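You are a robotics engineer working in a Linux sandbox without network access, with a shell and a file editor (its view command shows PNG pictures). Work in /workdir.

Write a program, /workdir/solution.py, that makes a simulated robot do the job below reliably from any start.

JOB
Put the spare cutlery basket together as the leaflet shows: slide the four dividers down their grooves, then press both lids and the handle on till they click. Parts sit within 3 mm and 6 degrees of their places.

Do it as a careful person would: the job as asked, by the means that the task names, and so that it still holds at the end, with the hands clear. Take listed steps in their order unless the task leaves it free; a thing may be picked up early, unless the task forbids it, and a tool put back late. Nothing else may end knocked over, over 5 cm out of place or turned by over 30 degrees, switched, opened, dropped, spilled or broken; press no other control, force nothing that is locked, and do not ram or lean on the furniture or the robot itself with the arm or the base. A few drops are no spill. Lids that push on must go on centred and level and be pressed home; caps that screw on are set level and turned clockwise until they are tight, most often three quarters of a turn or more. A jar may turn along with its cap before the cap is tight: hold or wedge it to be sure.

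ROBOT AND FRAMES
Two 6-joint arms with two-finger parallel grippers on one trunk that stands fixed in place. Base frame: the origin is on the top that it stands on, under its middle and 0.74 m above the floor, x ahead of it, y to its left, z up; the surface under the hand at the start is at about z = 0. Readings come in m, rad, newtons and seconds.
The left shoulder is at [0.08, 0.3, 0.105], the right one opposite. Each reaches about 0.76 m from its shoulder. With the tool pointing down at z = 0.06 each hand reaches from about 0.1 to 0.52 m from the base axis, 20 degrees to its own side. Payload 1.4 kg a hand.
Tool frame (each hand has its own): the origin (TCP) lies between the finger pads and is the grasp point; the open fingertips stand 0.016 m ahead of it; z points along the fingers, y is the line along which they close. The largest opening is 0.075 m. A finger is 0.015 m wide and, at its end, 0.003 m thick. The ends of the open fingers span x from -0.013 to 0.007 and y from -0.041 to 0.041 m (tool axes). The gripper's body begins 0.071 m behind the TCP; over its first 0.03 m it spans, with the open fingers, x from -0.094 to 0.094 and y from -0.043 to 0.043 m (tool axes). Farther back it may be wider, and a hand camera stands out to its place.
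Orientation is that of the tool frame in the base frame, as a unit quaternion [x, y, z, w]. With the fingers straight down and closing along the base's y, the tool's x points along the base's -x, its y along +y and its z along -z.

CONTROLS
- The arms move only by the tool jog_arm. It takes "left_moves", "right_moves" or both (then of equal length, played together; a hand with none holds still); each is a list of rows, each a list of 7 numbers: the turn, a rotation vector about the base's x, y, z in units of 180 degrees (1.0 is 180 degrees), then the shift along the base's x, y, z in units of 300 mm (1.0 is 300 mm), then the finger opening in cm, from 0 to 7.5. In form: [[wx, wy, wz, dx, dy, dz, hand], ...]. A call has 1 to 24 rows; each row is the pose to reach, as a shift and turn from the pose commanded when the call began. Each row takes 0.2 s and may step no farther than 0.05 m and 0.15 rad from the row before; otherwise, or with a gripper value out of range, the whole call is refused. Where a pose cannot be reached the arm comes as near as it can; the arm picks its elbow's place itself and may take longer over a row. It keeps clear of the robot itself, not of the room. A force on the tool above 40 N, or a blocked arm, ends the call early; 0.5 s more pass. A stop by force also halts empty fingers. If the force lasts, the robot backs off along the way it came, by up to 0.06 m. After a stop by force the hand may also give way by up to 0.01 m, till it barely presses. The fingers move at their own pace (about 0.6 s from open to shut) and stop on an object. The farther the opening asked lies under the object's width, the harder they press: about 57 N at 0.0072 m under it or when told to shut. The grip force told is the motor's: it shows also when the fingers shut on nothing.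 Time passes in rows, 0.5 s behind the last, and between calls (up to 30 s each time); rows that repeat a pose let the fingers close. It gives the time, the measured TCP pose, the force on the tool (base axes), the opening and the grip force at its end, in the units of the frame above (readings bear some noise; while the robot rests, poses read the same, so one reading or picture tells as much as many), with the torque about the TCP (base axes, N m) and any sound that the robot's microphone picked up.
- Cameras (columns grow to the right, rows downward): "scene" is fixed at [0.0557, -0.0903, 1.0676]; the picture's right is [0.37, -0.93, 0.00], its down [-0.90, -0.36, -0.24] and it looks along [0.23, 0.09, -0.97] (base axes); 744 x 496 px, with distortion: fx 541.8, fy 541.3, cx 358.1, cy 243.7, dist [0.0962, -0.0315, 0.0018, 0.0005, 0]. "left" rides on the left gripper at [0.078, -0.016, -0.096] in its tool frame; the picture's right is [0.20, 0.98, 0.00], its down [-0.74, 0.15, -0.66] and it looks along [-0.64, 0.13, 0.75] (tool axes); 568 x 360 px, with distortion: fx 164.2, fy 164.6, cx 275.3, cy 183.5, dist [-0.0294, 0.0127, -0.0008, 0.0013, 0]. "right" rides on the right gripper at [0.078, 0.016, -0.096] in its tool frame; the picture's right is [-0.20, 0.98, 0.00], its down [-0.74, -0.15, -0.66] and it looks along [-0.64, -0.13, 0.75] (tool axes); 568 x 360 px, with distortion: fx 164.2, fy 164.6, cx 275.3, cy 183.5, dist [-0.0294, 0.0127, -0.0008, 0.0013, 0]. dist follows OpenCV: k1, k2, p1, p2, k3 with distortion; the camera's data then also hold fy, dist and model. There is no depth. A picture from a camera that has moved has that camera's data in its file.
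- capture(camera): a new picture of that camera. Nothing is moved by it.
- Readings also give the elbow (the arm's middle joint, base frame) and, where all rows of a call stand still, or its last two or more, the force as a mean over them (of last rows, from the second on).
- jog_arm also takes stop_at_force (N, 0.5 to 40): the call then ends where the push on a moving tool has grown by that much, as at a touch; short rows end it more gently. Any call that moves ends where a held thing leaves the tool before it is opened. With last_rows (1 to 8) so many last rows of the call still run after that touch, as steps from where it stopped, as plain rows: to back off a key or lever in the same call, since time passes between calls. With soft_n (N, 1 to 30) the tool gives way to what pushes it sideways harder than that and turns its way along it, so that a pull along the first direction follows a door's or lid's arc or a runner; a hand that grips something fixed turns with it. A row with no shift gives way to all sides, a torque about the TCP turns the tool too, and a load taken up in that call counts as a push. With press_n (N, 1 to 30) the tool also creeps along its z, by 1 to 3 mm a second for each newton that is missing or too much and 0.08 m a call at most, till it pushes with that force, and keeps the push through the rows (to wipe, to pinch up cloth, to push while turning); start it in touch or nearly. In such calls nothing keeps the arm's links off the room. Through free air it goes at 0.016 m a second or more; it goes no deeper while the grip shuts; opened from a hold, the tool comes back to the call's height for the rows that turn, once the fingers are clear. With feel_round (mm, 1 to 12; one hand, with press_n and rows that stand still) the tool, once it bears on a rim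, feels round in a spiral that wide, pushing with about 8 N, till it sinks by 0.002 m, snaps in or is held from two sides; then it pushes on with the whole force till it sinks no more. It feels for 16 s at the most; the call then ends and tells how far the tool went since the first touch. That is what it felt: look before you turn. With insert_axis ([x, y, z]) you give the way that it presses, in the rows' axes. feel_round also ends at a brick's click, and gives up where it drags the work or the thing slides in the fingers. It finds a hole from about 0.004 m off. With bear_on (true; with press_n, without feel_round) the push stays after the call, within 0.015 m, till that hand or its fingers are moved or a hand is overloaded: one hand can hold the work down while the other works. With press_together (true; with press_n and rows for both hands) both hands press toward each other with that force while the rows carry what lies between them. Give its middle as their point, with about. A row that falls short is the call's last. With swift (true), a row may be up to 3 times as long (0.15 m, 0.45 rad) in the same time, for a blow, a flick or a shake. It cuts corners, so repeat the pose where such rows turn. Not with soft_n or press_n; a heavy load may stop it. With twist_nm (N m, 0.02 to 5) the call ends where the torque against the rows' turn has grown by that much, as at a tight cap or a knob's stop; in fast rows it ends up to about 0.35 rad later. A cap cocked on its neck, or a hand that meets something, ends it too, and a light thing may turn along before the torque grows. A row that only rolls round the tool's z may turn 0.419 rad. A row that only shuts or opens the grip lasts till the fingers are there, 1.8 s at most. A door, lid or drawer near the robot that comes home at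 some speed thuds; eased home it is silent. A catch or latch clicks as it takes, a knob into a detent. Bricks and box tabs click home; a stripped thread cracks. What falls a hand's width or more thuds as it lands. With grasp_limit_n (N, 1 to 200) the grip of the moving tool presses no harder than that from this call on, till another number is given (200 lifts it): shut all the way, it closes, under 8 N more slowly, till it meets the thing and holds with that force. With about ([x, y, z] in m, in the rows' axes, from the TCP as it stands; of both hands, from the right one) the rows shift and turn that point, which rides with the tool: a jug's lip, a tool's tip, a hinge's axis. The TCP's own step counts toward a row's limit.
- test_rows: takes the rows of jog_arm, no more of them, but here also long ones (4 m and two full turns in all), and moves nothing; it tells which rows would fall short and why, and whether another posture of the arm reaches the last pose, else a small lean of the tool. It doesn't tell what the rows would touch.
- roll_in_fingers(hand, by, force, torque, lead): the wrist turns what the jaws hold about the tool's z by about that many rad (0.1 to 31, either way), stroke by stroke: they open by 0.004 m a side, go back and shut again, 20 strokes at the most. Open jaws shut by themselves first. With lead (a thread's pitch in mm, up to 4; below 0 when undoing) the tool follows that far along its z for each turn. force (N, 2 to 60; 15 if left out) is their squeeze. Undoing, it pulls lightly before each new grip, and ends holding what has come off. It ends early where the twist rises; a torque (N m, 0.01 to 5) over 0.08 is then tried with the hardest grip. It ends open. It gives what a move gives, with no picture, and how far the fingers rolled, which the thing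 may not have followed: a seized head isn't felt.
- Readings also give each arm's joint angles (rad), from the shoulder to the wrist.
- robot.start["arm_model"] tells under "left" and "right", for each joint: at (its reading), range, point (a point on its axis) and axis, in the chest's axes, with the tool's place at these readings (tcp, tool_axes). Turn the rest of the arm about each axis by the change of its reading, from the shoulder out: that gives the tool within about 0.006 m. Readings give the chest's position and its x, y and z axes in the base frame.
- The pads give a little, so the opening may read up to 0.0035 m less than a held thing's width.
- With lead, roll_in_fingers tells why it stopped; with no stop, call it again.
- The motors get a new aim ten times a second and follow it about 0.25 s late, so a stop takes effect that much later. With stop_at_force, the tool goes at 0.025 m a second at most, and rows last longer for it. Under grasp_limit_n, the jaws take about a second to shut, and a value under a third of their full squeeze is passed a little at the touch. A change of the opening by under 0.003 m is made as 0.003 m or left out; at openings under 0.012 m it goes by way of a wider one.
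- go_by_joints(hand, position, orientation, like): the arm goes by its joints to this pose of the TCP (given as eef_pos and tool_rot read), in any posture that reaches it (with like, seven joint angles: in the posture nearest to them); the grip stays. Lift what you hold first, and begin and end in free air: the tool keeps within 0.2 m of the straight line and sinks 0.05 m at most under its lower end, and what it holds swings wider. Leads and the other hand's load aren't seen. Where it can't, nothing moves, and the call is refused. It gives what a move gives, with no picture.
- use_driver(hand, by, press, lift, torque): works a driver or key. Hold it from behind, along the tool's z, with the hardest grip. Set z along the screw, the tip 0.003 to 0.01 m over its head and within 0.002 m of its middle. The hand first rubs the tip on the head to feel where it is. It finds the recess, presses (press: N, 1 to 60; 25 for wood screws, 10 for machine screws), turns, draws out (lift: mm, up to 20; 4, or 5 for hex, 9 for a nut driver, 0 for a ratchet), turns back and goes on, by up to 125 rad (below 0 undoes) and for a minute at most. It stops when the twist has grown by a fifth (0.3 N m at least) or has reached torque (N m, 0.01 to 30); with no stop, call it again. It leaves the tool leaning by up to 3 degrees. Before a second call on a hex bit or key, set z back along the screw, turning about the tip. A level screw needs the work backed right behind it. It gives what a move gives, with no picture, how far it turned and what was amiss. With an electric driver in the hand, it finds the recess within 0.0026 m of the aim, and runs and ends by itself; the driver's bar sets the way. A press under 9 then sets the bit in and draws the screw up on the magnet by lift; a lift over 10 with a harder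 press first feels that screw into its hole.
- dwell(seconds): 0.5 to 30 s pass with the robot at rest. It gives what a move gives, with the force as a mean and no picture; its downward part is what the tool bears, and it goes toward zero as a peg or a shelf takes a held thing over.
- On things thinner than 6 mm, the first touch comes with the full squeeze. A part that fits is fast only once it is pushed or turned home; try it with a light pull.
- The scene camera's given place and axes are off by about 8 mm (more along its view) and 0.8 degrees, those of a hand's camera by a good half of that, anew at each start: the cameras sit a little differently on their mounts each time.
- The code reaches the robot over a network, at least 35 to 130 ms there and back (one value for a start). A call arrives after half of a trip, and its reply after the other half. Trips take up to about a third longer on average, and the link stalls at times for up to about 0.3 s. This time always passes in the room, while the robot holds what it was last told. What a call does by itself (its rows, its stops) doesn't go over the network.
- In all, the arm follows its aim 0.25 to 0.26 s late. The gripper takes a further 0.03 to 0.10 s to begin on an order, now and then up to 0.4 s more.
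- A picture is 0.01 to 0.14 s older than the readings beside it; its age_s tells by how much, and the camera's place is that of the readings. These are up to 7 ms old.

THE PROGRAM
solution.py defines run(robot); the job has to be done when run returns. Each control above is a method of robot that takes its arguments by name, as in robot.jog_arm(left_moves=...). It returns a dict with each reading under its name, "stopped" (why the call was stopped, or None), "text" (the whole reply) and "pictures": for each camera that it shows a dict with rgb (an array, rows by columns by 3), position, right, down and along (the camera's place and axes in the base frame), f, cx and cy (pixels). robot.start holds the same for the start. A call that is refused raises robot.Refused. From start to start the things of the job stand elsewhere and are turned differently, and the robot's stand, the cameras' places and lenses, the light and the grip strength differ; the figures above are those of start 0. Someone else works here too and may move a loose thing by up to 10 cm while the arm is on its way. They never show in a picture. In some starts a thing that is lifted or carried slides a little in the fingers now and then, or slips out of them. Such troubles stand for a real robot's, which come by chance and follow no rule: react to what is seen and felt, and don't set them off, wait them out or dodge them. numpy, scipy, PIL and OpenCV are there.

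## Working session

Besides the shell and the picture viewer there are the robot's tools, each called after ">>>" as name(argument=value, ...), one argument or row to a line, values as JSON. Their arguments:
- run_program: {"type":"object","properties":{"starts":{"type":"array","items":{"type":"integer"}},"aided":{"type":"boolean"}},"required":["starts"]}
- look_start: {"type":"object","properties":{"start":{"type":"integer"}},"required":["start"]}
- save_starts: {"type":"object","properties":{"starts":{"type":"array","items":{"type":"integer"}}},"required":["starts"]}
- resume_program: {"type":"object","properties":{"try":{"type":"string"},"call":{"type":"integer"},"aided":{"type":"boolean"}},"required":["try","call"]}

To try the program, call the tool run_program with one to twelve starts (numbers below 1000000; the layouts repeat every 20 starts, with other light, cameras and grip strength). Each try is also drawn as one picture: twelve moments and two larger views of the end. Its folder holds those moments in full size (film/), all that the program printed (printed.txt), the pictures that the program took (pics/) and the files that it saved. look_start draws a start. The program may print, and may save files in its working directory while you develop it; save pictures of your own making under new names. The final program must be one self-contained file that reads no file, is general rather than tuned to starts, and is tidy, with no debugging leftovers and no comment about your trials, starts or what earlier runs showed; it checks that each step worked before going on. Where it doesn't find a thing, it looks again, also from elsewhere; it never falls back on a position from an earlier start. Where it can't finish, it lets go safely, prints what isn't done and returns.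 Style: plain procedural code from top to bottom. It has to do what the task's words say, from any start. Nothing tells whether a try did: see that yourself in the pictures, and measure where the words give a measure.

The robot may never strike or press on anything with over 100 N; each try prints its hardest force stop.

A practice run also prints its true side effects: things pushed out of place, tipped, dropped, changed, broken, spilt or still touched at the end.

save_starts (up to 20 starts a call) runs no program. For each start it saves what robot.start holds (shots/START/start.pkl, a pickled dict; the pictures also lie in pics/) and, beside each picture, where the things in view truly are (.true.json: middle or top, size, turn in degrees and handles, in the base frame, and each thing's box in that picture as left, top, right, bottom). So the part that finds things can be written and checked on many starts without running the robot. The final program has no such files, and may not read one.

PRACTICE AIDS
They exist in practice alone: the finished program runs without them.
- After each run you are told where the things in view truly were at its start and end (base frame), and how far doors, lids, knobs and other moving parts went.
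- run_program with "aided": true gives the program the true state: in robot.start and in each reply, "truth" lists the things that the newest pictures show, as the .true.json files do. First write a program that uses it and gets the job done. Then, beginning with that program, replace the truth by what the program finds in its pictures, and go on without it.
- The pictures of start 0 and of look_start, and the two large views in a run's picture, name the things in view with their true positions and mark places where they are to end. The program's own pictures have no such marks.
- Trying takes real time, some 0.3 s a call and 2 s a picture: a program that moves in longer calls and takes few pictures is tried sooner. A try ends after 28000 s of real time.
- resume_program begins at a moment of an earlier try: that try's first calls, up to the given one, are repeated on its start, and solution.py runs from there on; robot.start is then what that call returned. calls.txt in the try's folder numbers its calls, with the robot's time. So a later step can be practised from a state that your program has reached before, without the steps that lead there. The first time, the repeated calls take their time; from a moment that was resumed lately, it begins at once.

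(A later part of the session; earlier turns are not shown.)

```bash
cd /workdir && cat src/c_belief.py src/d_move.py
```

```text
# ---------------------------------------------------------------- the arms

JOINTS = [0, 1, 3, 4, 5, 6]


def read_tool(reading, hand):
    return pose(reading[hand + "_eef_pos"], Rotation.from_quat(reading[hand + "_tool_rot"]).as_matrix())


def new_arm(start, hand):
    model, chest = start["arm_model"][hand], np.array(start["chest position"])
    axes = np.array(model["axis"])[JOINTS]
    view, tool = straighten(start["pictures"][hand]), read_tool(start, hand)
    arm = dict(zero=np.array(model["at"])[JOINTS], range=np.array(model["range"])[JOINTS],
               points=np.array(model["point"])[JOINTS] + chest, axes=axes / np.linalg.norm(axes, axis=1)[:, None],
               tool=pose(np.array(model["tcp"]) + chest, Rotation.from_matrix(np.array(model["tool_axes"]).T).as_matrix()),
               command=tool, bias=np.zeros(6), opening=1000 * start[hand + "_finger_gap"], read_mount=inv(tool) @ view["read"])
    arm["mount"] = find_mount([(view, arm["opening"])], arm["read_mount"])
    arm["q"] = arm["q_seen"] = joints_for(arm, tool, arm["zero"])[0]
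    return arm


def forward(arm, q):
    """The tool's pose at these joint angles, and its nudge per radian of each joint."""
    T, axes, points = np.eye(4), [], []
    for axis, point, R in zip(arm["axes"], arm["points"], turn(arm["axes"] * (q - arm["zero"])[:, None])):
        axes.append(T[:3, :3] @ axis)
        points.append(apply(T, point))
        T = T @ pose(point - R @ point, R)
    T = T @ arm["tool"]
    return T, np.hstack([np.cross(axes, T[:3, 3] - points) @ T[:3, :3], axes @ T[:3, :3]]).T


def joints_for(arm, goal, q):
    """Joint angles for a tool pose, and how far they keep from their limits."""
    for _ in range(40):
        T, jac = forward(arm, q)
        miss = offset(T, goal)
        if np.abs(miss).max() < 1e-5:
            q = (q + np.pi) % (2 * np.pi) - np.pi
            return q, np.minimum(q - arm["range"][:, 0], arm["range"][:, 1] - q).min()
        step = np.linalg.solve(jac.T @ jac + 1e-6 * np.eye(6), jac.T @ miss)
        q = q + step * min(1, 0.4 / np.abs(step).max())
    return q, -1


def nearest_joints(arm, goal, q):
    """Joint angles within their limits for a tool pose; where that can't be had, the tool leans."""
    lo, hi = (arm["range"] + [0.03, -0.03]).T
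    weights, q = np.array([1, 1, 1, 0.02, 0.02, 0.02]), np.clip(q, lo, hi)
    for _ in range(30):
        T, jac = forward(arm, q)
        jac, miss, free = jac * weights[:, None], offset(T, goal) * weights, np.ones(6)
        for _ in range(2):
            step = np.linalg.solve((jac * free).T @ (jac * free) + 1e-6 * np.eye(6), (jac * free).T @ miss)
            free *= ~((q <= lo) & (step < 0) | (q >= hi) & (step > 0))
        q = np.clip(q + step * min(1, 0.3 / np.abs(step).max()), lo, hi)
        if np.abs(step).max() < 1e-4:
            break
    return q


# ---------------------------------------------------------------- what the robot believes (a Kalman filter)
# The unknowns: each arm's joint errors, the shell's pose in the base frame, and the pose of the board
# and of each part on its parent, which is the shell or the hand that holds it.

THINGS = ["shell", "board"] + PARTS
SLOT = {name: slice(6 * k, 6 * k + 6) for k, name in enumerate([*HANDS] + THINGS)}
SIZE = 6 * len(SLOT)
GOOD, CLEAR, SURE = 0.6, 0.73, 0.84


def new_world(robot):
    w = dict(robot=robot, reading=robot.start, arms={hand: new_arm(robot.start, hand) for hand in HANDS},
             est={**STORED, "board": at(), "shell": at(280, 0, 22), **dict.fromkeys(HANDS, np.zeros(6))},
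             parent=dict.fromkeys(THINGS[1:], "shell"), cov=np.zeros((SIZE, SIZE)), lost=set(), hold=None,
             snaps=0)
    for hand in HANDS:
        doubt(w, hand, np.eye(6) * (2.2 * DEG) ** 2)
    doubt(w, "shell", spread((0, 0, 1), (0.2, 0.2, 0)))
    doubt(w, "board", spread((0.4, 0.4, 0.05), (0.02, 0.02, 0.1)))
    for name in PARTS:
        doubt(w, name, spread((1, 0.5, 0.1), (0.5, 0.5, 0.5)))
    return w


def doubt(w, name, cov):
    w["cov"][SLOT[name], SLOT[name]] += cov


def assume(w, name, T, cov):
    """Starts afresh from a guess at a thing's pose on its parent."""
    w["est"][name] = T
    w["cov"][SLOT[name]] = w["cov"][:, SLOT[name]] = 0
    doubt(w, name, cov)


def shifted(est, dx):
    return {name: x + dx[SLOT[name]] if name in HANDS else nudge(x, dx[SLOT[name]]) for name, x in est.items()}


def frame(w, name, est=None):
    """The pose of a thing or a tool in the base frame, and how it depends on the unknowns."""
    est = est or w["est"]
    jac = np.zeros((6, SIZE))
    if name in HANDS:
        T, jac[:, SLOT[name]] = forward(w["arms"][name], w["arms"][name]["q"] + est[name])
        return T, jac
    T, jac[:, SLOT[name]] = est[name], np.eye(6)
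    if name == "shell":
        return T, jac
    above, above_jac = frame(w, w["parent"][name], est)
    return above @ T, jac + adjoint(inv(T)) @ above_jac


def relative(w, name, to, est=None):
    (A, jac_a), (B, jac_b) = frame(w, to, est), frame(w, name, est)
    T = inv(A) @ B
    return T, jac_b - adjoint(inv(T)) @ jac_a


def where(w, name, to="shell"):
    return relative(w, name, to)[0]


def drift(w):
    """Joint errors change with the posture, and a carried part may shift in the fingers."""
    for hand, arm in w["arms"].items():
        way = np.linalg.norm(arm["q"] - arm["q_seen"])
        arm["q_seen"] = arm["q"]
        if way > 1e-3:
            doubt(w, hand, np.eye(6) * (min(0.08 + 1.2 * way, 0.8) * DEG) ** 2)
            for name in PARTS:
                if w["parent"][name] == hand:
                    doubt(w, name, spread(0.4, 0.6))


def hand_over(w, name, parent, cov):
    """From now on the part rides on another parent."""
    drift(w)
    change = np.eye(SIZE)
    w["est"][name], change[SLOT[name]] = relative(w, name, parent)
    w["parent"][name], w["cov"] = parent, change @ w["cov"] @ change.T
    doubt(w, name, cov)


def shape_of(w, name):
    if name in w["lost"]:
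        return []
    on_board = name in LIDS and w["parent"][name] == "shell" and abs(w["est"][name][2, 3]) < 4 * MM
    return SHAPES[name] + LID_SHADOW * int(on_board)


def in_camera(w, view, est):
    """The things as bodies to draw, and how their poses in the camera depend on the unknowns."""
    camera = inv(w["arms"][view["hand"]]["mount"])
    frames = [relative(w, name, view["hand"], est) for name in THINGS]
    return [(shape_of(w, name), camera @ T) for name, (T, _) in zip(THINGS, frames)], [jac for _, jac in frames]


def listen(w, reply):
    w["snaps"] += sum(line.count("snap") + line.count("click") for line in reply["text"].split("\n") if "heard" in line)


def snap(w, hand):
    """A new picture, with the two hands masked out."""
    reply, arm = w["robot"].capture(camera=hand), w["arms"][hand]
    view = straighten(reply["pictures"][hand])
    listen(w, reply)
    view["hand"] = hand
    arm["q"] = joints_for(arm, view["read"] @ inv(arm["read_mount"]), arm["q"])[0]
    drift(w)
    for other in HANDS:
        body = hand_shape(1000 * w["reading"][other + "_finger_gap"]), inv(arm["mount"]) @ where(w, other, hand)
        covered = np.uint8(render(*ray_grid(view), [body])[0])
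        view["valid"] &= cv2.dilate(covered, np.ones((5, 5) if other == hand else (9, 9), np.uint8)) == 0
    return view


def rough(w, view, names, shrink, dx):
    """Moves the estimate to where a random search finds these things. Gives the new shift and the score."""
    bodies, jacs = in_camera(w, view, shifted(w["est"], dx))
    wanted = [THINGS.index(name) for name in names]
    jac = jacs[wanted[0]]
    cov = jac @ w["cov"] @ jac.T + spread(0.2, 0.1)
    d, score = hunt(view, bodies, wanted, 1.5 * cov, shrink)
    return dx + w["cov"] @ jac.T @ np.linalg.solve(cov, d), score


def fine(w, view, names, levels, dx):
    """Fits the things to the picture, starting from the shift dx. Gives the shift, its covariance and the fits."""
    for count, shrink in enumerate(levels):
        bodies, jacs = in_camera(w, view, shifted(w["est"], dx))
        found = compare(view, bodies, [THINGS.index(name) for name in names], shrink)
        H, g, fits = np.zeros((SIZE, SIZE)), np.zeros(SIZE), dict.fromkeys(names, (0, 0))
        for n, (own_H, own_g, agreement, amount) in found.items():
            fits[THINGS[n]] = agreement, amount
            if amount > 150 and agreement > 0.55 * count / len(levels):
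                soften = 0.05 * np.linalg.inv(np.eye(6) + 0.05 * own_H @ spread(0.1 * shrink, 0.05 * shrink))
                H += jacs[n].T @ soften @ own_H @ jacs[n]
                g += jacs[n].T @ soften @ own_g * 1.4
        cov = np.linalg.solve(np.eye(SIZE) + w["cov"] @ H, w["cov"])
        dx = cov @ (g + H @ dx)
    return dx, (cov + cov.T) / 2, fits


def accept(w, dx, cov):
    w["est"], w["cov"] = shifted(w["est"], dx), cov


def agreement_of(fits, names):
    agreement, amount = np.array([fits.get(name, (0, 0)) for name in names]).T
    return agreement @ amount / (amount.sum() + 50)


def resting(w):
    return [name for name in THINGS if name not in w["lost"] and w["parent"].get(name) not in HANDS]


def find_kit(w, view):
    """Searches the table in front of the robot for the kit."""
    known, tried = (w["est"]["shell"], w["cov"].copy()), []
    doubt(w, "shell", spread((45, 45, 0), (0, 0, 12)))
    for x in (200, 280, 360):
        for y in range(-240, 241, 80):
            w["est"]["shell"] = at(x, y, 22)
            dx, score = rough(w, view, resting(w), 4, np.zeros(SIZE))
            tried.append((score, w["est"]["shell"], dx))
    for _, w["est"]["shell"], dx in sorted(tried, key=lambda t: -t[0])[:4]:
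        dx = rough(w, view, resting(w), 3, dx)[0]
        dx, cov, fits = fine(w, view, resting(w), (4, 4, 2, 2, 2, 1, 1, 1), dx)
        if agreement_of(fits, ["shell"]) > GOOD + 0.05:
            accept(w, dx, cov)
            return True
    w["est"]["shell"], w["cov"] = known
    return False


def in_sight(w, view, name):
    """How unsure a thing's pose in this camera is."""
    jac = relative(w, name, view["hand"])[1]
    return jac, jac @ w["cov"] @ jac.T + spread(0.2, 0.1)


def kit_agreement(w, fits):
    """How well the things at rest fit, leaving out one part that plainly isn't there."""
    names = resting(w)
    astray = [name for name in names if name in PARTS and fits[name][0] < 0.4]
    return max(agreement_of(fits, [name for name in names if name != out]) for out in [None] + astray)


def match(w, view):
    """Brings the belief in line with a picture. Tells how well each thing fits, or None if the kit isn't there."""
    names = [name for name in THINGS if name not in w["lost"]]
    jac, cov = in_sight(w, view, "shell")
    sure, tried = np.trace(cov[3:, 3:]) < (0.7 * DEG) ** 2, []
    # The lattices look alike a bar further on, so a middling fit is weighed against other beginnings.
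    for start in ["as is"] * int(sure) + ["coarse search", "search", 15, -15]:
        dx = np.zeros(SIZE)
        if start == "coarse search":
            doubt(w, view["hand"], np.eye(6) * (0.4 * sure * DEG) ** 2)
            jac, cov = in_sight(w, view, "shell")
            dx = fine(w, view, resting(w), (4, 4, 4), rough(w, view, resting(w), 4, dx)[0])[0]
        elif start == "search":
            dx = rough(w, view, resting(w), 3, dx)[0]
        elif start != "as is":
            dx = max(tried, key=lambda t: t[0])[1] + w["cov"] @ jac.T @ np.linalg.solve(cov, [0, start * MM, 0, 0, 0, 0])
        dx, _, fits = fine(w, view, names, (2, 2), dx)
        tried.append((kit_agreement(w, fits) - 0.001 * jac @ dx @ np.linalg.solve(cov, jac @ dx), dx))
        if tried[-1][0] > CLEAR + 0.05 * (not sure):
            break
    dx, cov, fits = fine(w, view, names, (1, 1, 1), max(tried, key=lambda t: t[0])[1])
    print('   tried', ' '.join('%.2f' % t[0] for t in tried), '-> %.2f' % kit_agreement(w, fits), end='') #DEV
    if kit_agreement(w, fits) < GOOD:
        doubt(w, view["hand"], np.eye(6) * (0.4 * DEG) ** 2)
        return None
    accept(w, dx, cov)
    return fits


def refit(w, view, name, quality, unsure, cov):
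    """Searches for a part, with more doubt about one unknown. Keeps what fits plainly better; gives the quality."""
    before, tried = w["cov"].copy(), []
    doubt(w, unsure, cov)
    for shrink in (3, 2):
        dx = rough(w, view, [name], shrink, np.zeros(SIZE))[0]
        dx, after, fits = fine(w, view, [name], (2, 2, 2, 1, 1, 1), dx)
        tried.append((fits[name][0] * (fits[name][1] > 150), dx, after))
        print('   refit', name, unsure, '%.2f -> %.2f/%d' % (quality, *fits[name]), fmt(six(dx[SLOT[name]]))) #DEV
        if tried[-1][0] > SURE:
            break
    best, dx, after = max(tried, key=lambda t: t[0])
    if best > max(GOOD + 0.05, quality + 0.06):
        accept(w, dx, after)
        return best
    w["cov"] = before
    return quality


def search(w, views, name):
    """Searches pictures for a lost part. True if the last of them plainly shows it."""
    grid = np.arange(-0.6, 0.6, 0.002, np.float32) / 8
    depth = render(grid, grid, [(SHAPES[other], at(z=8000, roll=180) @ where(w, other)) for other in resting(w)])[1]
    heights = cv2.dilate(np.maximum(8 - depth, -0.022), np.ones((7, 7), np.uint8))
    known, found = (w["est"], w["cov"]), []
    w["lost"].remove(name)
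    for T in silhouettes(views, SHAPES[name], heights) + [STORED[name], SEATS[name]]:
        w["est"], w["cov"] = known[0].copy(), known[1].copy()
        assume(w, name, T, spread(3, 4))
        found.append((refit(w, views[-1], name, 0, name, 0), w["est"], w["cov"]))
        print('   guess', fmt(six_of(T)), '%.2f' % found[-1][0], fmt(six_of(w["est"][name]))) #DEV
    quality, w["est"], w["cov"] = max(found, key=lambda t: t[0])
    if quality < CLEAR:
        w["est"], w["cov"] = known
        w["lost"].add(name)
    return quality >= CLEAR

# ---------------------------------------------------------------- moving and looking

OTHER = {"left": "right", "right": "left"}
SIDE = {"left": 1, "right": -1}
STIFFNESS = np.array([80, 80, 80, 10, 10, 10])  # of the joints, N m per rad


def tool_at(x, y, z, yaw, lean):
    """A tool that points down, turned by yaw, with its fingers leaning away from its camera."""
    return at(x, y, z, yaw, 180 - lean)


def raised(T, z):
    return at(z=z) @ T


def millimetres(T):
    return T[:3, 3] / MM


def posture(w, hand, goal):
    """The true joint angles for a tool pose in the shell's frame, from the present or else the usual posture."""
    arm = w["arms"][hand]
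    q, room = joints_for(arm, w["est"]["shell"] @ goal, arm["q"] + w["est"][hand])
    if room < 0:
        q, room = max((q, room), joints_for(arm, w["est"]["shell"] @ goal, arm["zero"]), key=lambda t: t[1])
    return q, room > -1


def joints_to(w, hand, goal):
    """The joint readings at which the tool truly has this pose, and their room to the limits."""
    (q, reached), limits = posture(w, hand, goal), w["arms"][hand]["range"]
    q = q - w["est"][hand]
    return q, np.minimum(q - limits[:, 0], limits[:, 1] - q).min() if reached else -1


def as_read(w, hand, goal):
    """What the robot will read when the tool truly has this pose."""
    arm, placed = w["arms"][hand], w["est"]["shell"] @ goal
    q, reached = posture(w, hand, goal)
    q = nearest_joints(arm, placed, q if reached else arm["q"])
    return forward(arm, q - w["est"][hand])[0] @ inv(forward(arm, q)[0]) @ placed


def halfway(w, hand, one, other):
    """The pose between two others, turned the way round that the wrist allows."""
    spin = rotvec(one[:3, :3].T @ other[:3, :3])
    angle = np.linalg.norm(spin) + 1e-9
    ways = [pose((one[:3, 3] + other[:3, 3]) / 2, one[:3, :3] @ turn(spin * share))
            for share in [0.5] + [0.5 - np.pi / angle] * int(angle > 2)]
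    return max(ways, key=lambda T: joints_to(w, hand, T)[1])


def drive(w, hand, goals, opening=None, step=25, **options):
    """Commands the tool in straight lines through poses as the robot reads them. False if it was stopped."""
    arm = w["arms"][hand]
    arm["opening"] = arm["opening"] if opening is None else opening
    path, T, q = [arm["command"]], arm["command"], arm["q"]
    for goal in goals:
        shift, spin = goal[:3, 3] - T[:3, 3], rotvec(goal[:3, :3] @ T[:3, :3].T)
        count = int(max(np.linalg.norm(shift) / (step * MM), np.linalg.norm(spin) / 0.09)) + 1
        for share in np.arange(1, count + 1) / count:
            q = nearest_joints(arm, pose(T[:3, 3] + share * shift, turn(share * spin) @ T[:3, :3]), q)
            last, jump = path[-1], offset(path[-1], forward(arm, q)[0])
            parts = int(max(np.linalg.norm(jump[:3]) / 0.045, np.linalg.norm(jump[3:]) / 0.12)) + 1
            path += [nudge(last, jump * k / parts) for k in range(1, parts + 1)]
        path.append(path[-1])
        T = goal
    path = path[1:] + [path[-1]]
    for first in range(0, len(path), 24):
        T, part = arm["command"], path[first:first + 24]
        rows = [[*rotvec(row[:3, :3] @ T[:3, :3].T) / np.pi, *(row[:3, 3] - T[:3, 3]) / 0.3,
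                 min(arm["opening"], 75) / 10] for row in part]
        reply = w["reading"] = w["robot"].jog_arm(**{hand + "_moves": rows}, **options)
        listen(w, reply)
        arm["q"] = joints_for(arm, read_tool(reply, hand), np.array(reply[hand + "_joint angles"])[JOINTS])[0]
        if reply["stopped"] or "out of reach" in reply["text"]:
            arm["command"], arm["bias"] = read_tool(reply, hand), np.zeros(6)
            return False
        arm["command"] = part[-1]
    return True


def go(w, hand, *goals, **options):
    """A move through free air. False if the hand didn't get there."""
    arm = w["arms"][hand]
    arm["bias"] = np.zeros(6)
    done = drive(w, hand, [as_read(w, hand, goal) for goal in goals], **options)
    tool = read_tool(w["reading"], hand)
    # A hand that stands free far from its aim shows that the robot's command isn't the one sent.
    if np.linalg.norm(w["reading"][hand + "_contact_force"]) < 4 and np.linalg.norm(offset(tool, arm["command"])[:3]) > 0.008:
        arm["command"], done = tool, False
    return done


def aim(w, hand, goal, force=0, point=None, **options):
    """A short, exact move that makes up for the joints' friction. With a force, the soft joints are
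    wound up so that the tool, held up at this pose, presses straight down on the point."""
    arm = w["arms"][hand]
    q = joints_to(w, hand, goal)[0]
    push = goal[:3, :3].T @ [0, 0, -force]
    lever = np.zeros(3) if point is None else apply(inv(goal), point)
    wound = forward(arm, q)[1].T @ np.r_[push, np.cross(lever, push)] / STIFFNESS
    done = drive(w, hand, [forward(arm, q + arm["bias"] + wound)[0]], **{"step": 10, **options})
    if not force:
        arm["bias"] = np.clip(arm["bias"] + 0.7 * (q - arm["q"]), -0.02, 0.02)
    return done


def grip(w, hand, opening, **options):
    drive(w, hand, [w["arms"][hand]["command"]], opening=opening, **options)
    return 1000 * w["reading"][hand + "_finger_gap"]


def corners(name):
    return np.vstack([b["corners"] for b in SHAPES[name]])


def clearance(w, points, name=None, T=None):
    """How far (up to 10 mm) these points keep from the table, the leaflet behind the board and the things at rest,
    with the named part at T or else gone."""
    least = min(10 * MM, points[:, 2].min() + 22 * MM, 245 * MM - (points @ [1, 0, -0.3]).max())
    for other, place in [(n, where(w, n)) for n in resting(w) if n != name] + [(name, T)] * int(T is not None):
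        lo, hi = np.array([(b["lo"], b["hi"]) for b in SHAPES[other]]).swapaxes(0, 1)
        X = apply(inv(place), points)
        X = X[np.maximum(lo.min(0) - X, X - hi.max(0)).max(1) < least, None]
        least = np.maximum(lo - X, X - hi).max(2).min(initial=least)
    return least / MM


def overhead(w, tool, points, margin):
    """The tool's pose, raised if need be so that the points on it are higher than everything at rest."""
    top = max(apply(where(w, name), corners(name))[:, 2].max() for name in resting(w))
    return raised(tool, max(0, (top - apply(tool, points)[:, 2].min()) / MM + margin))


def travel(w, hand, goal, opening, margin=17):
    """Moves the empty hand up to a height that clears the kit, across and down."""
    start, end = (overhead(w, T, hand_points(75), margin) for T in (where(w, hand), goal))
    go(w, hand, start)
    if not go(w, hand, halfway(w, hand, start, end), end, goal, opening=opening):
        go(w, hand, goal)


def park(w, hand):
    goal = tool_at(0, SIDE[hand] * 310, 180, -SIDE[hand] * 60, 30)
    if np.linalg.norm(millimetres(where(w, hand)) - millimetres(goal)) > 40:
        travel(w, hand, goal, 75)


def look(w, hand):
    return match(w, snap(w, hand))
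```

```bash
cd /workdir && cat src/e_job.py src/y_drop.py src/z_dev.py
```

```text
# ---------------------------------------------------------------- taking hold of the parts

def pinches(places, yaws, leans, width, opening, tips=True):
    """Holds with the TCP, or else the very fingertips, at these places on a part; the part is that wide there."""
    return [dict(pose=tool_at(*place, yaw, lean) @ at(3 * tips, 0, -14 * tips), lean=lean, width=width, opening=opening,
                 tips=tips, points=hand_points(opening)) for place in places for yaw in yaws for lean in leans]


STEEP, ALL_ROUND = range(10, 41, 3), range(-180, 180, 10)
# For each kind of part: the hand that fits it and how hard that squeezes; the holds for fitting it, and spare ones for
# shifting it; the ways in which it rests on the board; its poses on the seat while it is lined up and while it
# enters; how low and how near its feet then have to be.
DIVIDER = dict(
    hand="left", squeeze=25, lean=25,
    holds=pinches([(0, 0, 75)], [-90], STEEP, 49, 66, False) + pinches([(0, 0, 60)], [-90], range(49, 62, 3), 49, 66),
    spares=pinches([(0, 0, z) for z in (15, 39, 63)], (-90, 90), ALL_ROUND, 49, 66)
    + pinches([(x, 0, z) for x in (-12, 0, 12) for z in (14, 39, 64)], (0, 180), ALL_ROUND, 4, 18),
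    rests=[at(0, 39, 2, roll=90), at(0, -39, 2, roll=-90), at()],
    above=at(z=96), entry=[[at(z=89.5)], [at(z=84), at(z=79), at(z=73), at(z=64)]],
    feet=[(-24, 0, 0), (24, 0, 0)], entered=70, play=4)
LID = dict(
    hand="right", squeeze=200, lean=15,
    holds=pinches([(0, 0, 30.5)], [90], STEEP, 5, 30, False),
    spares=pinches([(0, 0, 15)], (-90, 90), ALL_ROUND, 5, 30)
    + pinches([(0, y, 7) for y in (-70, 0, 70)], (-90, 90), ALL_ROUND, 54, 70),
    rests=[at()],
    above=at(y=2.5, z=20, roll=2),
    entry=[[at(y=2.5, z=13, roll=2)],
           [at(y=2.5, z=9.5, roll=2), at(y=2.5, z=6, roll=2), at(y=-2.5, z=6, roll=2), at(y=-0.3, z=6, roll=2)],
           [at(y=-0.5, z=3, roll=1), at(y=-1), at(-2, -2, yaw=1), at(2, -2, yaw=-1)]],
    feet=[(0, -97, 0), (0, 97, 0)], entered=4.6, play=4)
HANDLE = dict(
    hand="left", squeeze=200, lean=28,
    holds=pinches([(0, 40, 99.5)], [-90], STEEP, 18, 45, False),
    spares=pinches([(0, 0, 89)], (-90, 90), ALL_ROUND, 18, 45)
    + pinches([(0, y, z) for y in (-113.5, 113.5) for z in (40, 62)], (0, 180), ALL_ROUND, 12, 36),
    rests=[at()],
    above=at(z=34), entry=[[at(z=26.5)], [at(z=21), at(z=17), at(z=12), at(z=6)]],
    feet=[(0, -113, 0), (0, 113, 0)], entered=15, play=9)
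KINDS = {**dict.fromkeys(DIVIDERS, DIVIDER), **dict.fromkeys(LIDS, LID), "handle": HANDLE}


class Setback(Exception):
    """A step didn't come off; the part is looked at and taken anew."""


def backed(hold, tool, way):
    """The tool drawn back from a hold: along its fingers if they hold by their tips, else upwards."""
    return tool @ at(z=-way) if hold["tips"] else raised(tool, way)


def room_for(w, name, hand, hold, T):
    """The joints' room for a hold on the part at T. None if the hand can't get there, or would touch something."""
    tools = [backed(hold, T @ hold["pose"], way) for way in (0, 12, 25)]
    if tools[0][2, 2] > -0.3:
        return None
    free = clearance(w, np.vstack([apply(tool, hold["points"]) for tool in tools]), name, T)
    if free < -0.3:
        return None
    room = min(joints_to(w, hand, tool)[1] for tool in tools[::2])
    return min(room, 0.15) if room > (0.02 if hold["tips"] else -0.3) else None


def choose_hold(w, name, T):
    """The hold for fitting a part that lies at T. Gives its merit, the hold, and T or its like turned half round."""
    kind, tried = KINDS[name], [(-1, None, T)]
    hand, entered = kind["hand"], raised(SEATS[name], min(kind["entered"], 64))
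    for lying in (T, T @ at(yaw=180)):
        for hold in kind["holds"]:
            here = room_for(w, name, hand, hold, lying)
            there = None if here is None else room_for(w, name, hand, hold, entered)
            if there is not None and there > 0:
                facing = -SIDE[hand] * (lying @ hold["pose"])[1, 2]
                tried.append((there + 0.4 * here + 0.1 * facing - 0.003 * abs(hold["lean"] - kind["lean"]), hold, lying))
    return max(tried, key=lambda t: t[0])


def free_places(w, name):
    """Poses on the board where the part has room and the fitting hand can take it."""
    side, points = SIDE[KINDS[name]["hand"]], scatter(SHAPES[name])[0]
    for rest in KINDS[name]["rests"]:
        for x, y in ((102, 240), (-30, 240), (140, 30), (-30, 330), (50, 270), (140, -60)):
            for yaw in (0, 180, 30, -150, -30, 150, 60, -120, -60, 120, 90, -90):
                T = at(x, side * y, 0, yaw) @ rest
                lying = apply(T, points)
                on_board = np.all(np.abs(lying[:, :2] / MM - [70, 0]) < [155, 425])
                if on_board and clearance(w, lying + [0, 0, 7 * MM], name) > 6 and choose_hold(w, name, T)[0] > 0.03:
                    yield T


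def spot(w, name, hand, *doubts):
    """Looks at a part; if it fits badly, searches for it with each of these doubts. True if it is plainly seen."""
    view = snap(w, hand)
    fits = match(w, view)
    quality = fits[name][0] * (fits[name][1] > 150) if fits else 0
    for unsure, cov in doubts:
        if quality < SURE:
            quality = refit(w, view, name, quality, unsure, cov)
    if quality < GOOD + 0.05: print("UNSEEN", name, quality) #DEV
    return quality > GOOD + 0.05


def lose(w, name, reason):
    """The part's pose is no longer known."""
    if w["parent"][name] != "shell":
        hand_over(w, name, "shell", 0)
    w["lost"].add(name)
    raise Setback(reason)


def locate(w, name):
    """Looks for a lost part from two sides: round its last place first, then all along the board."""
    last = np.clip(millimetres(where(w, name))[:2], (0, -330), (140, 330))
    for x, y in [last] + sorted(((70, y) for y in range(-330, 331, 110)), key=lambda place: abs(place[1] - last[1])):
        hand = KINDS[name]["hand"] if abs(y) < 130 else "left" if y > 0 else "right"
        park(w, OTHER[hand])
        views = []
        for yaw in (100, 35):
            travel(w, hand, at(x, y, 0, -SIDE[hand] * yaw) @ tool_at(-55, 0, 205, 0, 0), 75, margin=70)
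            view = snap(w, hand)
            if match(w, view) or find_kit(w, view):
                view["camera"] = where(w, hand) @ w["arms"][hand]["mount"]
                view["like"] = likeness(view, in_camera(w, view, w["est"])[0], SHAPES[name][0]["stuff"])
                views.append(view)
        if views and views[-1] is view and search(w, views, name):
            print("FOUND", name, fmt(six_of(where(w, name))), truth_of(w, name)) #DEV
            return
        print("NOT FOUND", name) #DEV
    raise Setback("it is nowhere to be seen")


def holder(w, name):
    """The hand that holds the part, if it still does."""
    hand = w["parent"][name]
    if abs(1000 * w["reading"][hand + "_finger_gap"] - w["hold"]["width"]) > 3:
        lose(w, name, "it slipped out of the fingers")
    return hand


def check(w, name, watched=False):
    """Looks at a part in the fingers, and finds it again if it has slid; the other hand may look too."""
    hand = holder(w, name)
    seen = spot(w, name, hand, (name, spread(1.5, 2)), (name, spread(6, 9)))
    return spot(w, name, OTHER[hand], (hand, np.eye(6) * (0.6 * DEG) ** 2)) and seen if watched else seen


def fetch(w, name, hand, hold):
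    """Closes in on a part, looking on the way, and grips it."""
    print(' ', name, 'hold', hand, fmt(six_of(hold["pose"])), hold["lean"], hold["width"]) #DEV
    park(w, OTHER[hand])
    planned = where(w, name)
    travel(w, hand, backed(hold, planned @ hold["pose"], 50), hold["opening"])
    for way in (22, 0, 0):
        if not spot(w, name, hand, (name, spread((3, 3, 0.5), 3)), (name, spread((8, 12, 0.5), (1, 1, 6)))):
            go(w, hand, backed(hold, where(w, hand), 22))
            lose(w, name, "it isn't where it was")
        aim(w, hand, backed(hold, where(w, name) @ hold["pose"], way))
    if abs(grip(w, hand, 0, grasp_limit_n=KINDS[name]["squeeze"]) - hold["width"]) > 3:
        grip(w, hand, hold["opening"])
        go(w, hand, backed(hold, where(w, hand), 30))
        lose(w, name, "the fingers missed it")
    hand_over(w, name, hand, spread((1, 0.7, 0.5), 1))
    # The pads square the part up and centre it.
    tool, across = where(w, hand, name), hold["pose"][:3, 1]
    tool[:3, :3] = turn(np.cross(tool[:3, 1], across)) @ tool[:3, :3]
    tool[:3, 3] -= across * ((tool[:3, 3] - hold["pose"][:3, 3]) @ across)
    w["est"][name], w["hold"] = inv(tool), hold
    check(w, name)


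def steer(w, name, goal):
    """Brings the held part to a pose. False if it has caught on something on the way down."""
    hand = holder(w, name)
    aim(w, hand, goal @ where(w, hand, name))
    return millimetres(where(w, name))[2] < millimetres(goal)[2] + 6.3


def carry(w, name, goal):
    """Lifts the held part clear of everything and brings it over a goal."""
    def high(tool):
        return overhead(w, tool, apply(w["est"][name], corners(name)), 9)

    hand = holder(w, name)
    go(w, hand, raised(where(w, hand), 32), step=12)
    check(w, name)
    start, end = high(where(w, hand)), high(goal @ where(w, hand, name))
    middle = high(halfway(w, hand, start, end))
    go(w, hand, start, high(halfway(w, hand, start, middle)), middle)
    check(w, name)
    end = high(goal @ where(w, hand, name))
    go(w, hand, high(halfway(w, hand, middle, end)), end)
    check(w, name)


def let_go(w, name):
    hand, hold = w["parent"][name], w["hold"]
    hand_over(w, name, "shell", spread(0.5, 0.5))
    grip(w, hand, hold["width"] + 11 if name in DIVIDERS else hold["opening"])
    go(w, hand, backed(hold, where(w, hand), 30))


def set_down(w, name, goal):
    """Puts the held part on the board."""
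    carry(w, name, goal)
    for z in (30, 8, 4):
        steer(w, name, raised(goal, z))
        check(w, name)
    steer(w, name, goal)
    let_go(w, name)


def shift(w, name):
    """Takes a part that lies awkwardly by whatever can be reached, and lays it where it can be taken for fitting."""
    holds = [(room, hand, hold) for hand in HANDS for hold in KINDS[name]["spares"]
             if (room := room_for(w, name, hand, hold, where(w, name))) is not None]
    print('  spares', len(holds)) #DEV
    for goal in free_places(w, name) if holds else []:
        both = [(min(here, there) - 0.1 * (where(w, name) @ hold["pose"])[2, 2], hand, hold) for here, hand, hold in holds
                if (there := room_for(w, name, hand, hold, goal)) is not None]
        if both:
            print('SHIFT', name, fmt(six_of(goal)), len(both)) #DEV
            fetch(w, name, *max(both, key=lambda t: t[0])[1:])
            return set_down(w, name, goal)
    lose(w, name, "it lies where it can't be taken")


def put_away(w, name):
    """Gets a part that couldn't be fitted out of the fingers, onto the board."""
    hand = holder(w, name)
    for goal in free_places(w, name):
        if room_for(w, name, hand, w["hold"], goal) is not None:
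            return set_down(w, name, goal)
    set_down(w, name, at(140, 0))


# ---------------------------------------------------------------- the job

def survey(w):
    """Raises both hands and looks for the kit, from further places if need be."""
    for hand in HANDS:
        x, y, _ = millimetres(w["arms"][hand]["command"])
        drive(w, hand, [tool_at(x, y, 145, 0, 8), tool_at(x, y, 200, 0, 25)])
    for x, y, z, yaw in ((300, 200, 230, 55), (260, 130, 250, 35), (330, 260, 230, 75)):
        for hand in HANDS:
            drive(w, hand, [tool_at(x, SIDE[hand] * y, z, -SIDE[hand] * yaw, 30)])
        for hand in HANDS:
            if find_kit(w, snap(w, hand)):
                look(w, OTHER[hand])
                return True
    return False


def feet(name, T):
    return apply(T, np.array(KINDS[name]["feet"]) * MM) / MM


def is_within(w, name, height, play):
    """Whether the part stands upright with its feet that near (mm) to their seat."""
    T = inv(SEATS[name]) @ where(w, name)
    off = min((feet(name, T @ at(yaw=yaw)) - KINDS[name]["feet"] for yaw in (0, 180)), key=np.linalg.norm)
    return T[2, 2] > 0.97 and off[:, 2].max() < height and np.abs(off[:, :2]).max() < play


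def has_entered(w, name, margin=0):
    return is_within(w, name, KINDS[name]["entered"] - margin, KINDS[name]["play"])


def line_up(w, name, goal):
    """Looks and corrects until the held part's feet are where the goal has them."""
    for _ in range(9):
        seen = check(w, name, name == "handle")
        if seen and np.abs((feet(name, where(w, name)) - feet(name, goal)) * [1, 0.7, 0.4]).max() < 0.7:
            return
        steer(w, name, goal)


def enter(w, name):
    """Lines the held part up over its seat and lowers it in; if it catches on the rim, it tries a little aside."""
    kind = KINDS[name]
    if name == "handle":
        travel(w, "right", tool_at(-55, -125, 140, 48, 35), 0)
    for x, y in ((0, 0), (0, 0), (0.8, 0), (-0.8, 0), (0, 1), (0, -1), (0, 0)):
        seat = SEATS[name] @ at(x, y)
        steer(w, name, seat @ kind["above"])
        check(w, name, name == "handle")
        for stage in kind["entry"][:-1]:
            if all(steer(w, name, seat @ T) for T in stage):
                line_up(w, name, seat @ stage[-1])
        for T in kind["entry"][-1]:
            if not steer(w, name, seat @ T) or has_entered(w, name, 1):
                break
        check(w, name, name == "handle")
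        if has_entered(w, name):
            return
        print("CAUGHT", name, (feet(name, where(w, name)) - feet(name, seat)).round(1).tolist()) #DEV
        hand = holder(w, name)
        go(w, hand, raised(where(w, hand), max(0, 98 - millimetres(where(w, name))[2])), step=8)
    raise Setback("it wouldn't go in")


def slide_home(w, name):
    """Slides a held divider down its grooves as far as the fingers can follow, and lets it run on."""
    hand = holder(w, name)
    for z in (50, 34):
        goal = raised(SEATS[name], z)
        if clearance(w, apply(goal @ where(w, hand, name), w["hold"]["points"])) > 2:
            steer(w, name, goal)
    let_go(w, name)
    assume(w, name, SEATS[name], spread((0.5, 0.5, 2), 0.5))


def push_home(w, name):
    """Pushes a divider that sticks in its grooves down with the shut fingers."""
    hand, tool = KINDS[name]["hand"], tool_at(0, 0, 78, -90, 12) @ at(z=-16)
    park(w, OTHER[hand])
    travel(w, hand, raised(SEATS[name], millimetres(where(w, name))[2] + 20) @ tool, 0)
    for z in (10, 2):
        look(w, hand)
        aim(w, hand, raised(SEATS[name], millimetres(where(w, name))[2] + z) @ tool)
    aim(w, hand, SEATS[name] @ tool, 3, stop_at_force=15)
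    go(w, hand, raised(where(w, hand), 45), opening=30)
    assume(w, name, SEATS[name], spread((0.5, 0.5, 2), 0.5))


def press_home(w, name, snaps):
    """Presses a held lid or the handle on, harder and harder until it clicks."""
    hand, seat = holder(w, name), SEATS[name]
    goal = seat @ where(w, hand, name)
    for force in (6, 11, 16, 21, 26, 30, 34, 38, 42):
        aim(w, hand, goal, force, seat[:3, 3])
        if w["snaps"] > snaps:
            break
    aim(w, hand, goal, 1)
    doubt(w, hand, np.eye(6) * (0.3 * DEG) ** 2)
    check(w, name)
    print(' ', name, 'snaps', w["snaps"] - snaps, force) #DEV
    let_go(w, name)


def bring_home(w, name, snaps):
    """One attempt at a part, from wherever it is."""
    hand = KINDS[name]["hand"]
    if name in DIVIDERS and has_entered(w, name):
        push_home(w, name)
    else:
        _, hold, lying = choose_hold(w, name, where(w, name))
        if hold is None:
            return shift(w, name)
        if not np.allclose(lying, where(w, name)):
            assume(w, name, lying, spread(2, 1))
        inside = has_entered(w, name)
        fetch(w, name, hand, hold)
        if not inside:
            carry(w, name, SEATS[name])
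            enter(w, name)
        if name in DIVIDERS:
            slide_home(w, name)
        else:
            press_home(w, name, snaps)
    if not spot(w, name, hand, (name, spread((0.5, 0.5, 15 if name in DIVIDERS else 2), 0.5))):
        lose(w, name, "it isn't seen on its seat")
    print(' ', name, 'home', fmt(six_of(where(w, name))), truth_of(w, name)) #DEV


def fit(w, name):
    """Puts one part in its place, starting anew after a setback. True once it is seen there and has clicked."""
    snaps = w["snaps"]
    for _ in range(8):
        try:
            if w["parent"][name] in HANDS:
                put_away(w, name)
            elif name in w["lost"]:
                locate(w, name)
            else:
                bring_home(w, name, snaps)
        except Setback as setback:
            print(f"{name}: {setback}")
        if name in resting(w) and is_within(w, name, 2.5, 2.5) and (name in DIVIDERS or w["snaps"] > snaps):
            doubt(w, "board", spread((0.4, 0.4, 0), (0, 0, 0.1)))
            return True
    return False


def run(robot):
    w = new_world(robot)
    if not survey(w):
        print("The kit wasn't found; nothing is done.")
        return
    for name in PARTS:
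        if not fit(w, name):
            print("Not done:", ", ".join(PARTS[PARTS.index(name):]))
            break
    for hand in HANDS[::-1]:
        park(w, hand)

_carry = carry
DROPS = {}
def carry(w, name, goal):
    if name in DROPS:
        stage = DROPS.pop(name)
        hand = holder(w, name)
        high = lambda tool: overhead(w, tool, apply(w["est"][name], corners(name)), 9)
        go(w, hand, raised(where(w, hand), 32), step=12)
        start, end = high(where(w, hand)), high(goal @ where(w, hand, name))
        mid = high(halfway(w, hand, start, end))
        go(w, hand, *[[start], [start, halfway(w, hand, start, mid)], [start, mid], [start, mid, halfway(w, hand, mid, end)], [start, mid, end]][stage])
        print('DROP', name, stage, fmt(six_of(where(w, name))), 'call', w['robot'].n)
        grip(w, hand, w["hold"]['opening'] + 8)
        holder(w, name)
    _carry(w, name, goal)

def run(robot):
    w = new_world(robot); survey(w)
    rng = np.random.default_rng(int(robot.start['pictures']['left']['rgb'].sum()))
    for name in TEST:
        DROPS[name] = rng.integers(5)
        print('RESULT', name, fit(w, name), 'real %.0f' % (time.time() - T00))
    for hand in HANDS[::-1]:
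        park(w, hand)
TEST = ["divider 1", "divider 4", "lid 1", "handle"]

# ---- development hooks
import pickle, time, copy, traceback
np.set_printoptions(precision=1, suppress=True, linewidth=220)
import builtins
OUT=open('log.txt','w')
def print(*a,**k):
    builtins.print(*a,**k,file=OUT,flush=True)
    if not str(a[0]).startswith(' '): builtins.print(' '.join(map(str,a))[:200])
LOG=[]; MOVES=[]; T00=time.time(); LAST={}
def six(d): return np.r_[d[:3]*1e3,d[3:]/DEG]
def six_of(T): return np.r_[T[:3,3]*1e3,rotvec(T[:3,:3])/DEG]
def fmt(v): return '['+' '.join('%.1f'%x for x in v)+']'
def short(n): return n[0]+(n[-1] if n[-1].isdigit() else '')
def bare(w): return copy.deepcopy({k:v for k,v in w.items() if k not in('robot','reading')}|dict(reading={k:v for k,v in w['reading'].items() if k not in('pictures',)}))
_snap,_match,_drive,_run=snap,match,drive,run
class Spy:
    def __init__(s,r): s.r=r; s.start=r.start; s.n=0
    def __getattr__(s,k):
        f=getattr(s.r,k)
        def call(**a):
            s.n+=1; out=f(**a)
            if out.get('truth'): LAST['truth']=out['truth']
            return out
        return call
def snap(w,hand):
    v=_snap(w,hand); LOG.append(dict(h=hand,call=w['robot'].n,truth=LAST.get('truth'),w=bare(w),view=dict(v,image=np.uint8(v['image']+.5)))); return v
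def truth_of(w,n):
    tr=LAST.get('truth')
    if not tr: return ''
    tr=tr['things'] if isinstance(tr,dict) else tr
    for t in tr:
        if t['name']=='basket shell': LAST['shell']=np.array(t['centre'])-[0,0,.045]
    mid=apply(where(w,n),[0,0,{'d':.039,'l':.013,'h':.051}[n[0]]])
    c=[(np.array(t['centre'])-LAST['shell']-mid,t) for t in tr if n.split()[0] in t['name']]
    if not c: return ''
    d,t=min(c,key=lambda x:np.linalg.norm(x[0]))
    return 'true%s yaw %.0f tilt %.0f'%(fmt(d*1e3),t['yaw']+90,t['tilt'])
def match(w,view,*a,**k):
    T0=where(w,view['hand']); t=time.time(); f=_match(w,view,*a,**k); LOG[-1]['after']=bare(w); LOG[-1]['fits']=f
    held=[n for n in PARTS if w['parent'][n] in HANDS]
    print('  look',len(LOG)-1,view['hand'][0],'j',fmt(six(offset(T0,where(w,view['hand'])))[:3]),f and ' '.join('%s:%.0f'%(short(n),100*x[0]) for n,x in f.items() if x[1]>150),*[short(n)+fmt(six_of(where(w,n)))+' '+truth_of(w,n) for n in held])
    return f
def drive(w,hand,goals,*a,**k):
    ok=_drive(w,hand,goals,*a,**k); r=w['reading']; arm=w['arms'][hand]
    MOVES.append(dict(h=hand,cmd=joints_for(arm,arm['command'],arm['q'])[0],q=arm['q'],raw=r[hand+'_joint angles'],F=r[hand+'_contact_force'],call=w['robot'].n))
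    held=[n for n in PARTS if w['parent'][n]==hand]
    extra=[l for l in r['text'].split('\n') if not l.startswith(('t:','left_','right_','chest','head pan','stops so far')) and 'joints allow' not in l]
    print(' ',hand[0],'#%d t%.0f'%(w['robot'].n,r['t']),*([short(n)+fmt(six_of(where(w,n))) for n in held] or [fmt(six_of(where(w,hand))[:3])]),'F',fmt(r[hand+'_contact_force']),'gap %.1f'%(1e3*r[hand+'_finger_gap']),*extra, '' if ok else 'STOP')
    return ok
def run(robot):
    try: _run(Spy(robot))
    except Exception: print(' '+traceback.format_exc()); print('CRASH',traceback.format_exc()[-180:])
    finally: pickle.dump(LOG,open('log.pkl','wb')); pickle.dump(MOVES,open('moves.pkl','wb')); print('real %.0f cpu %.0f'%(time.time()-T00,time.process_time()))
```

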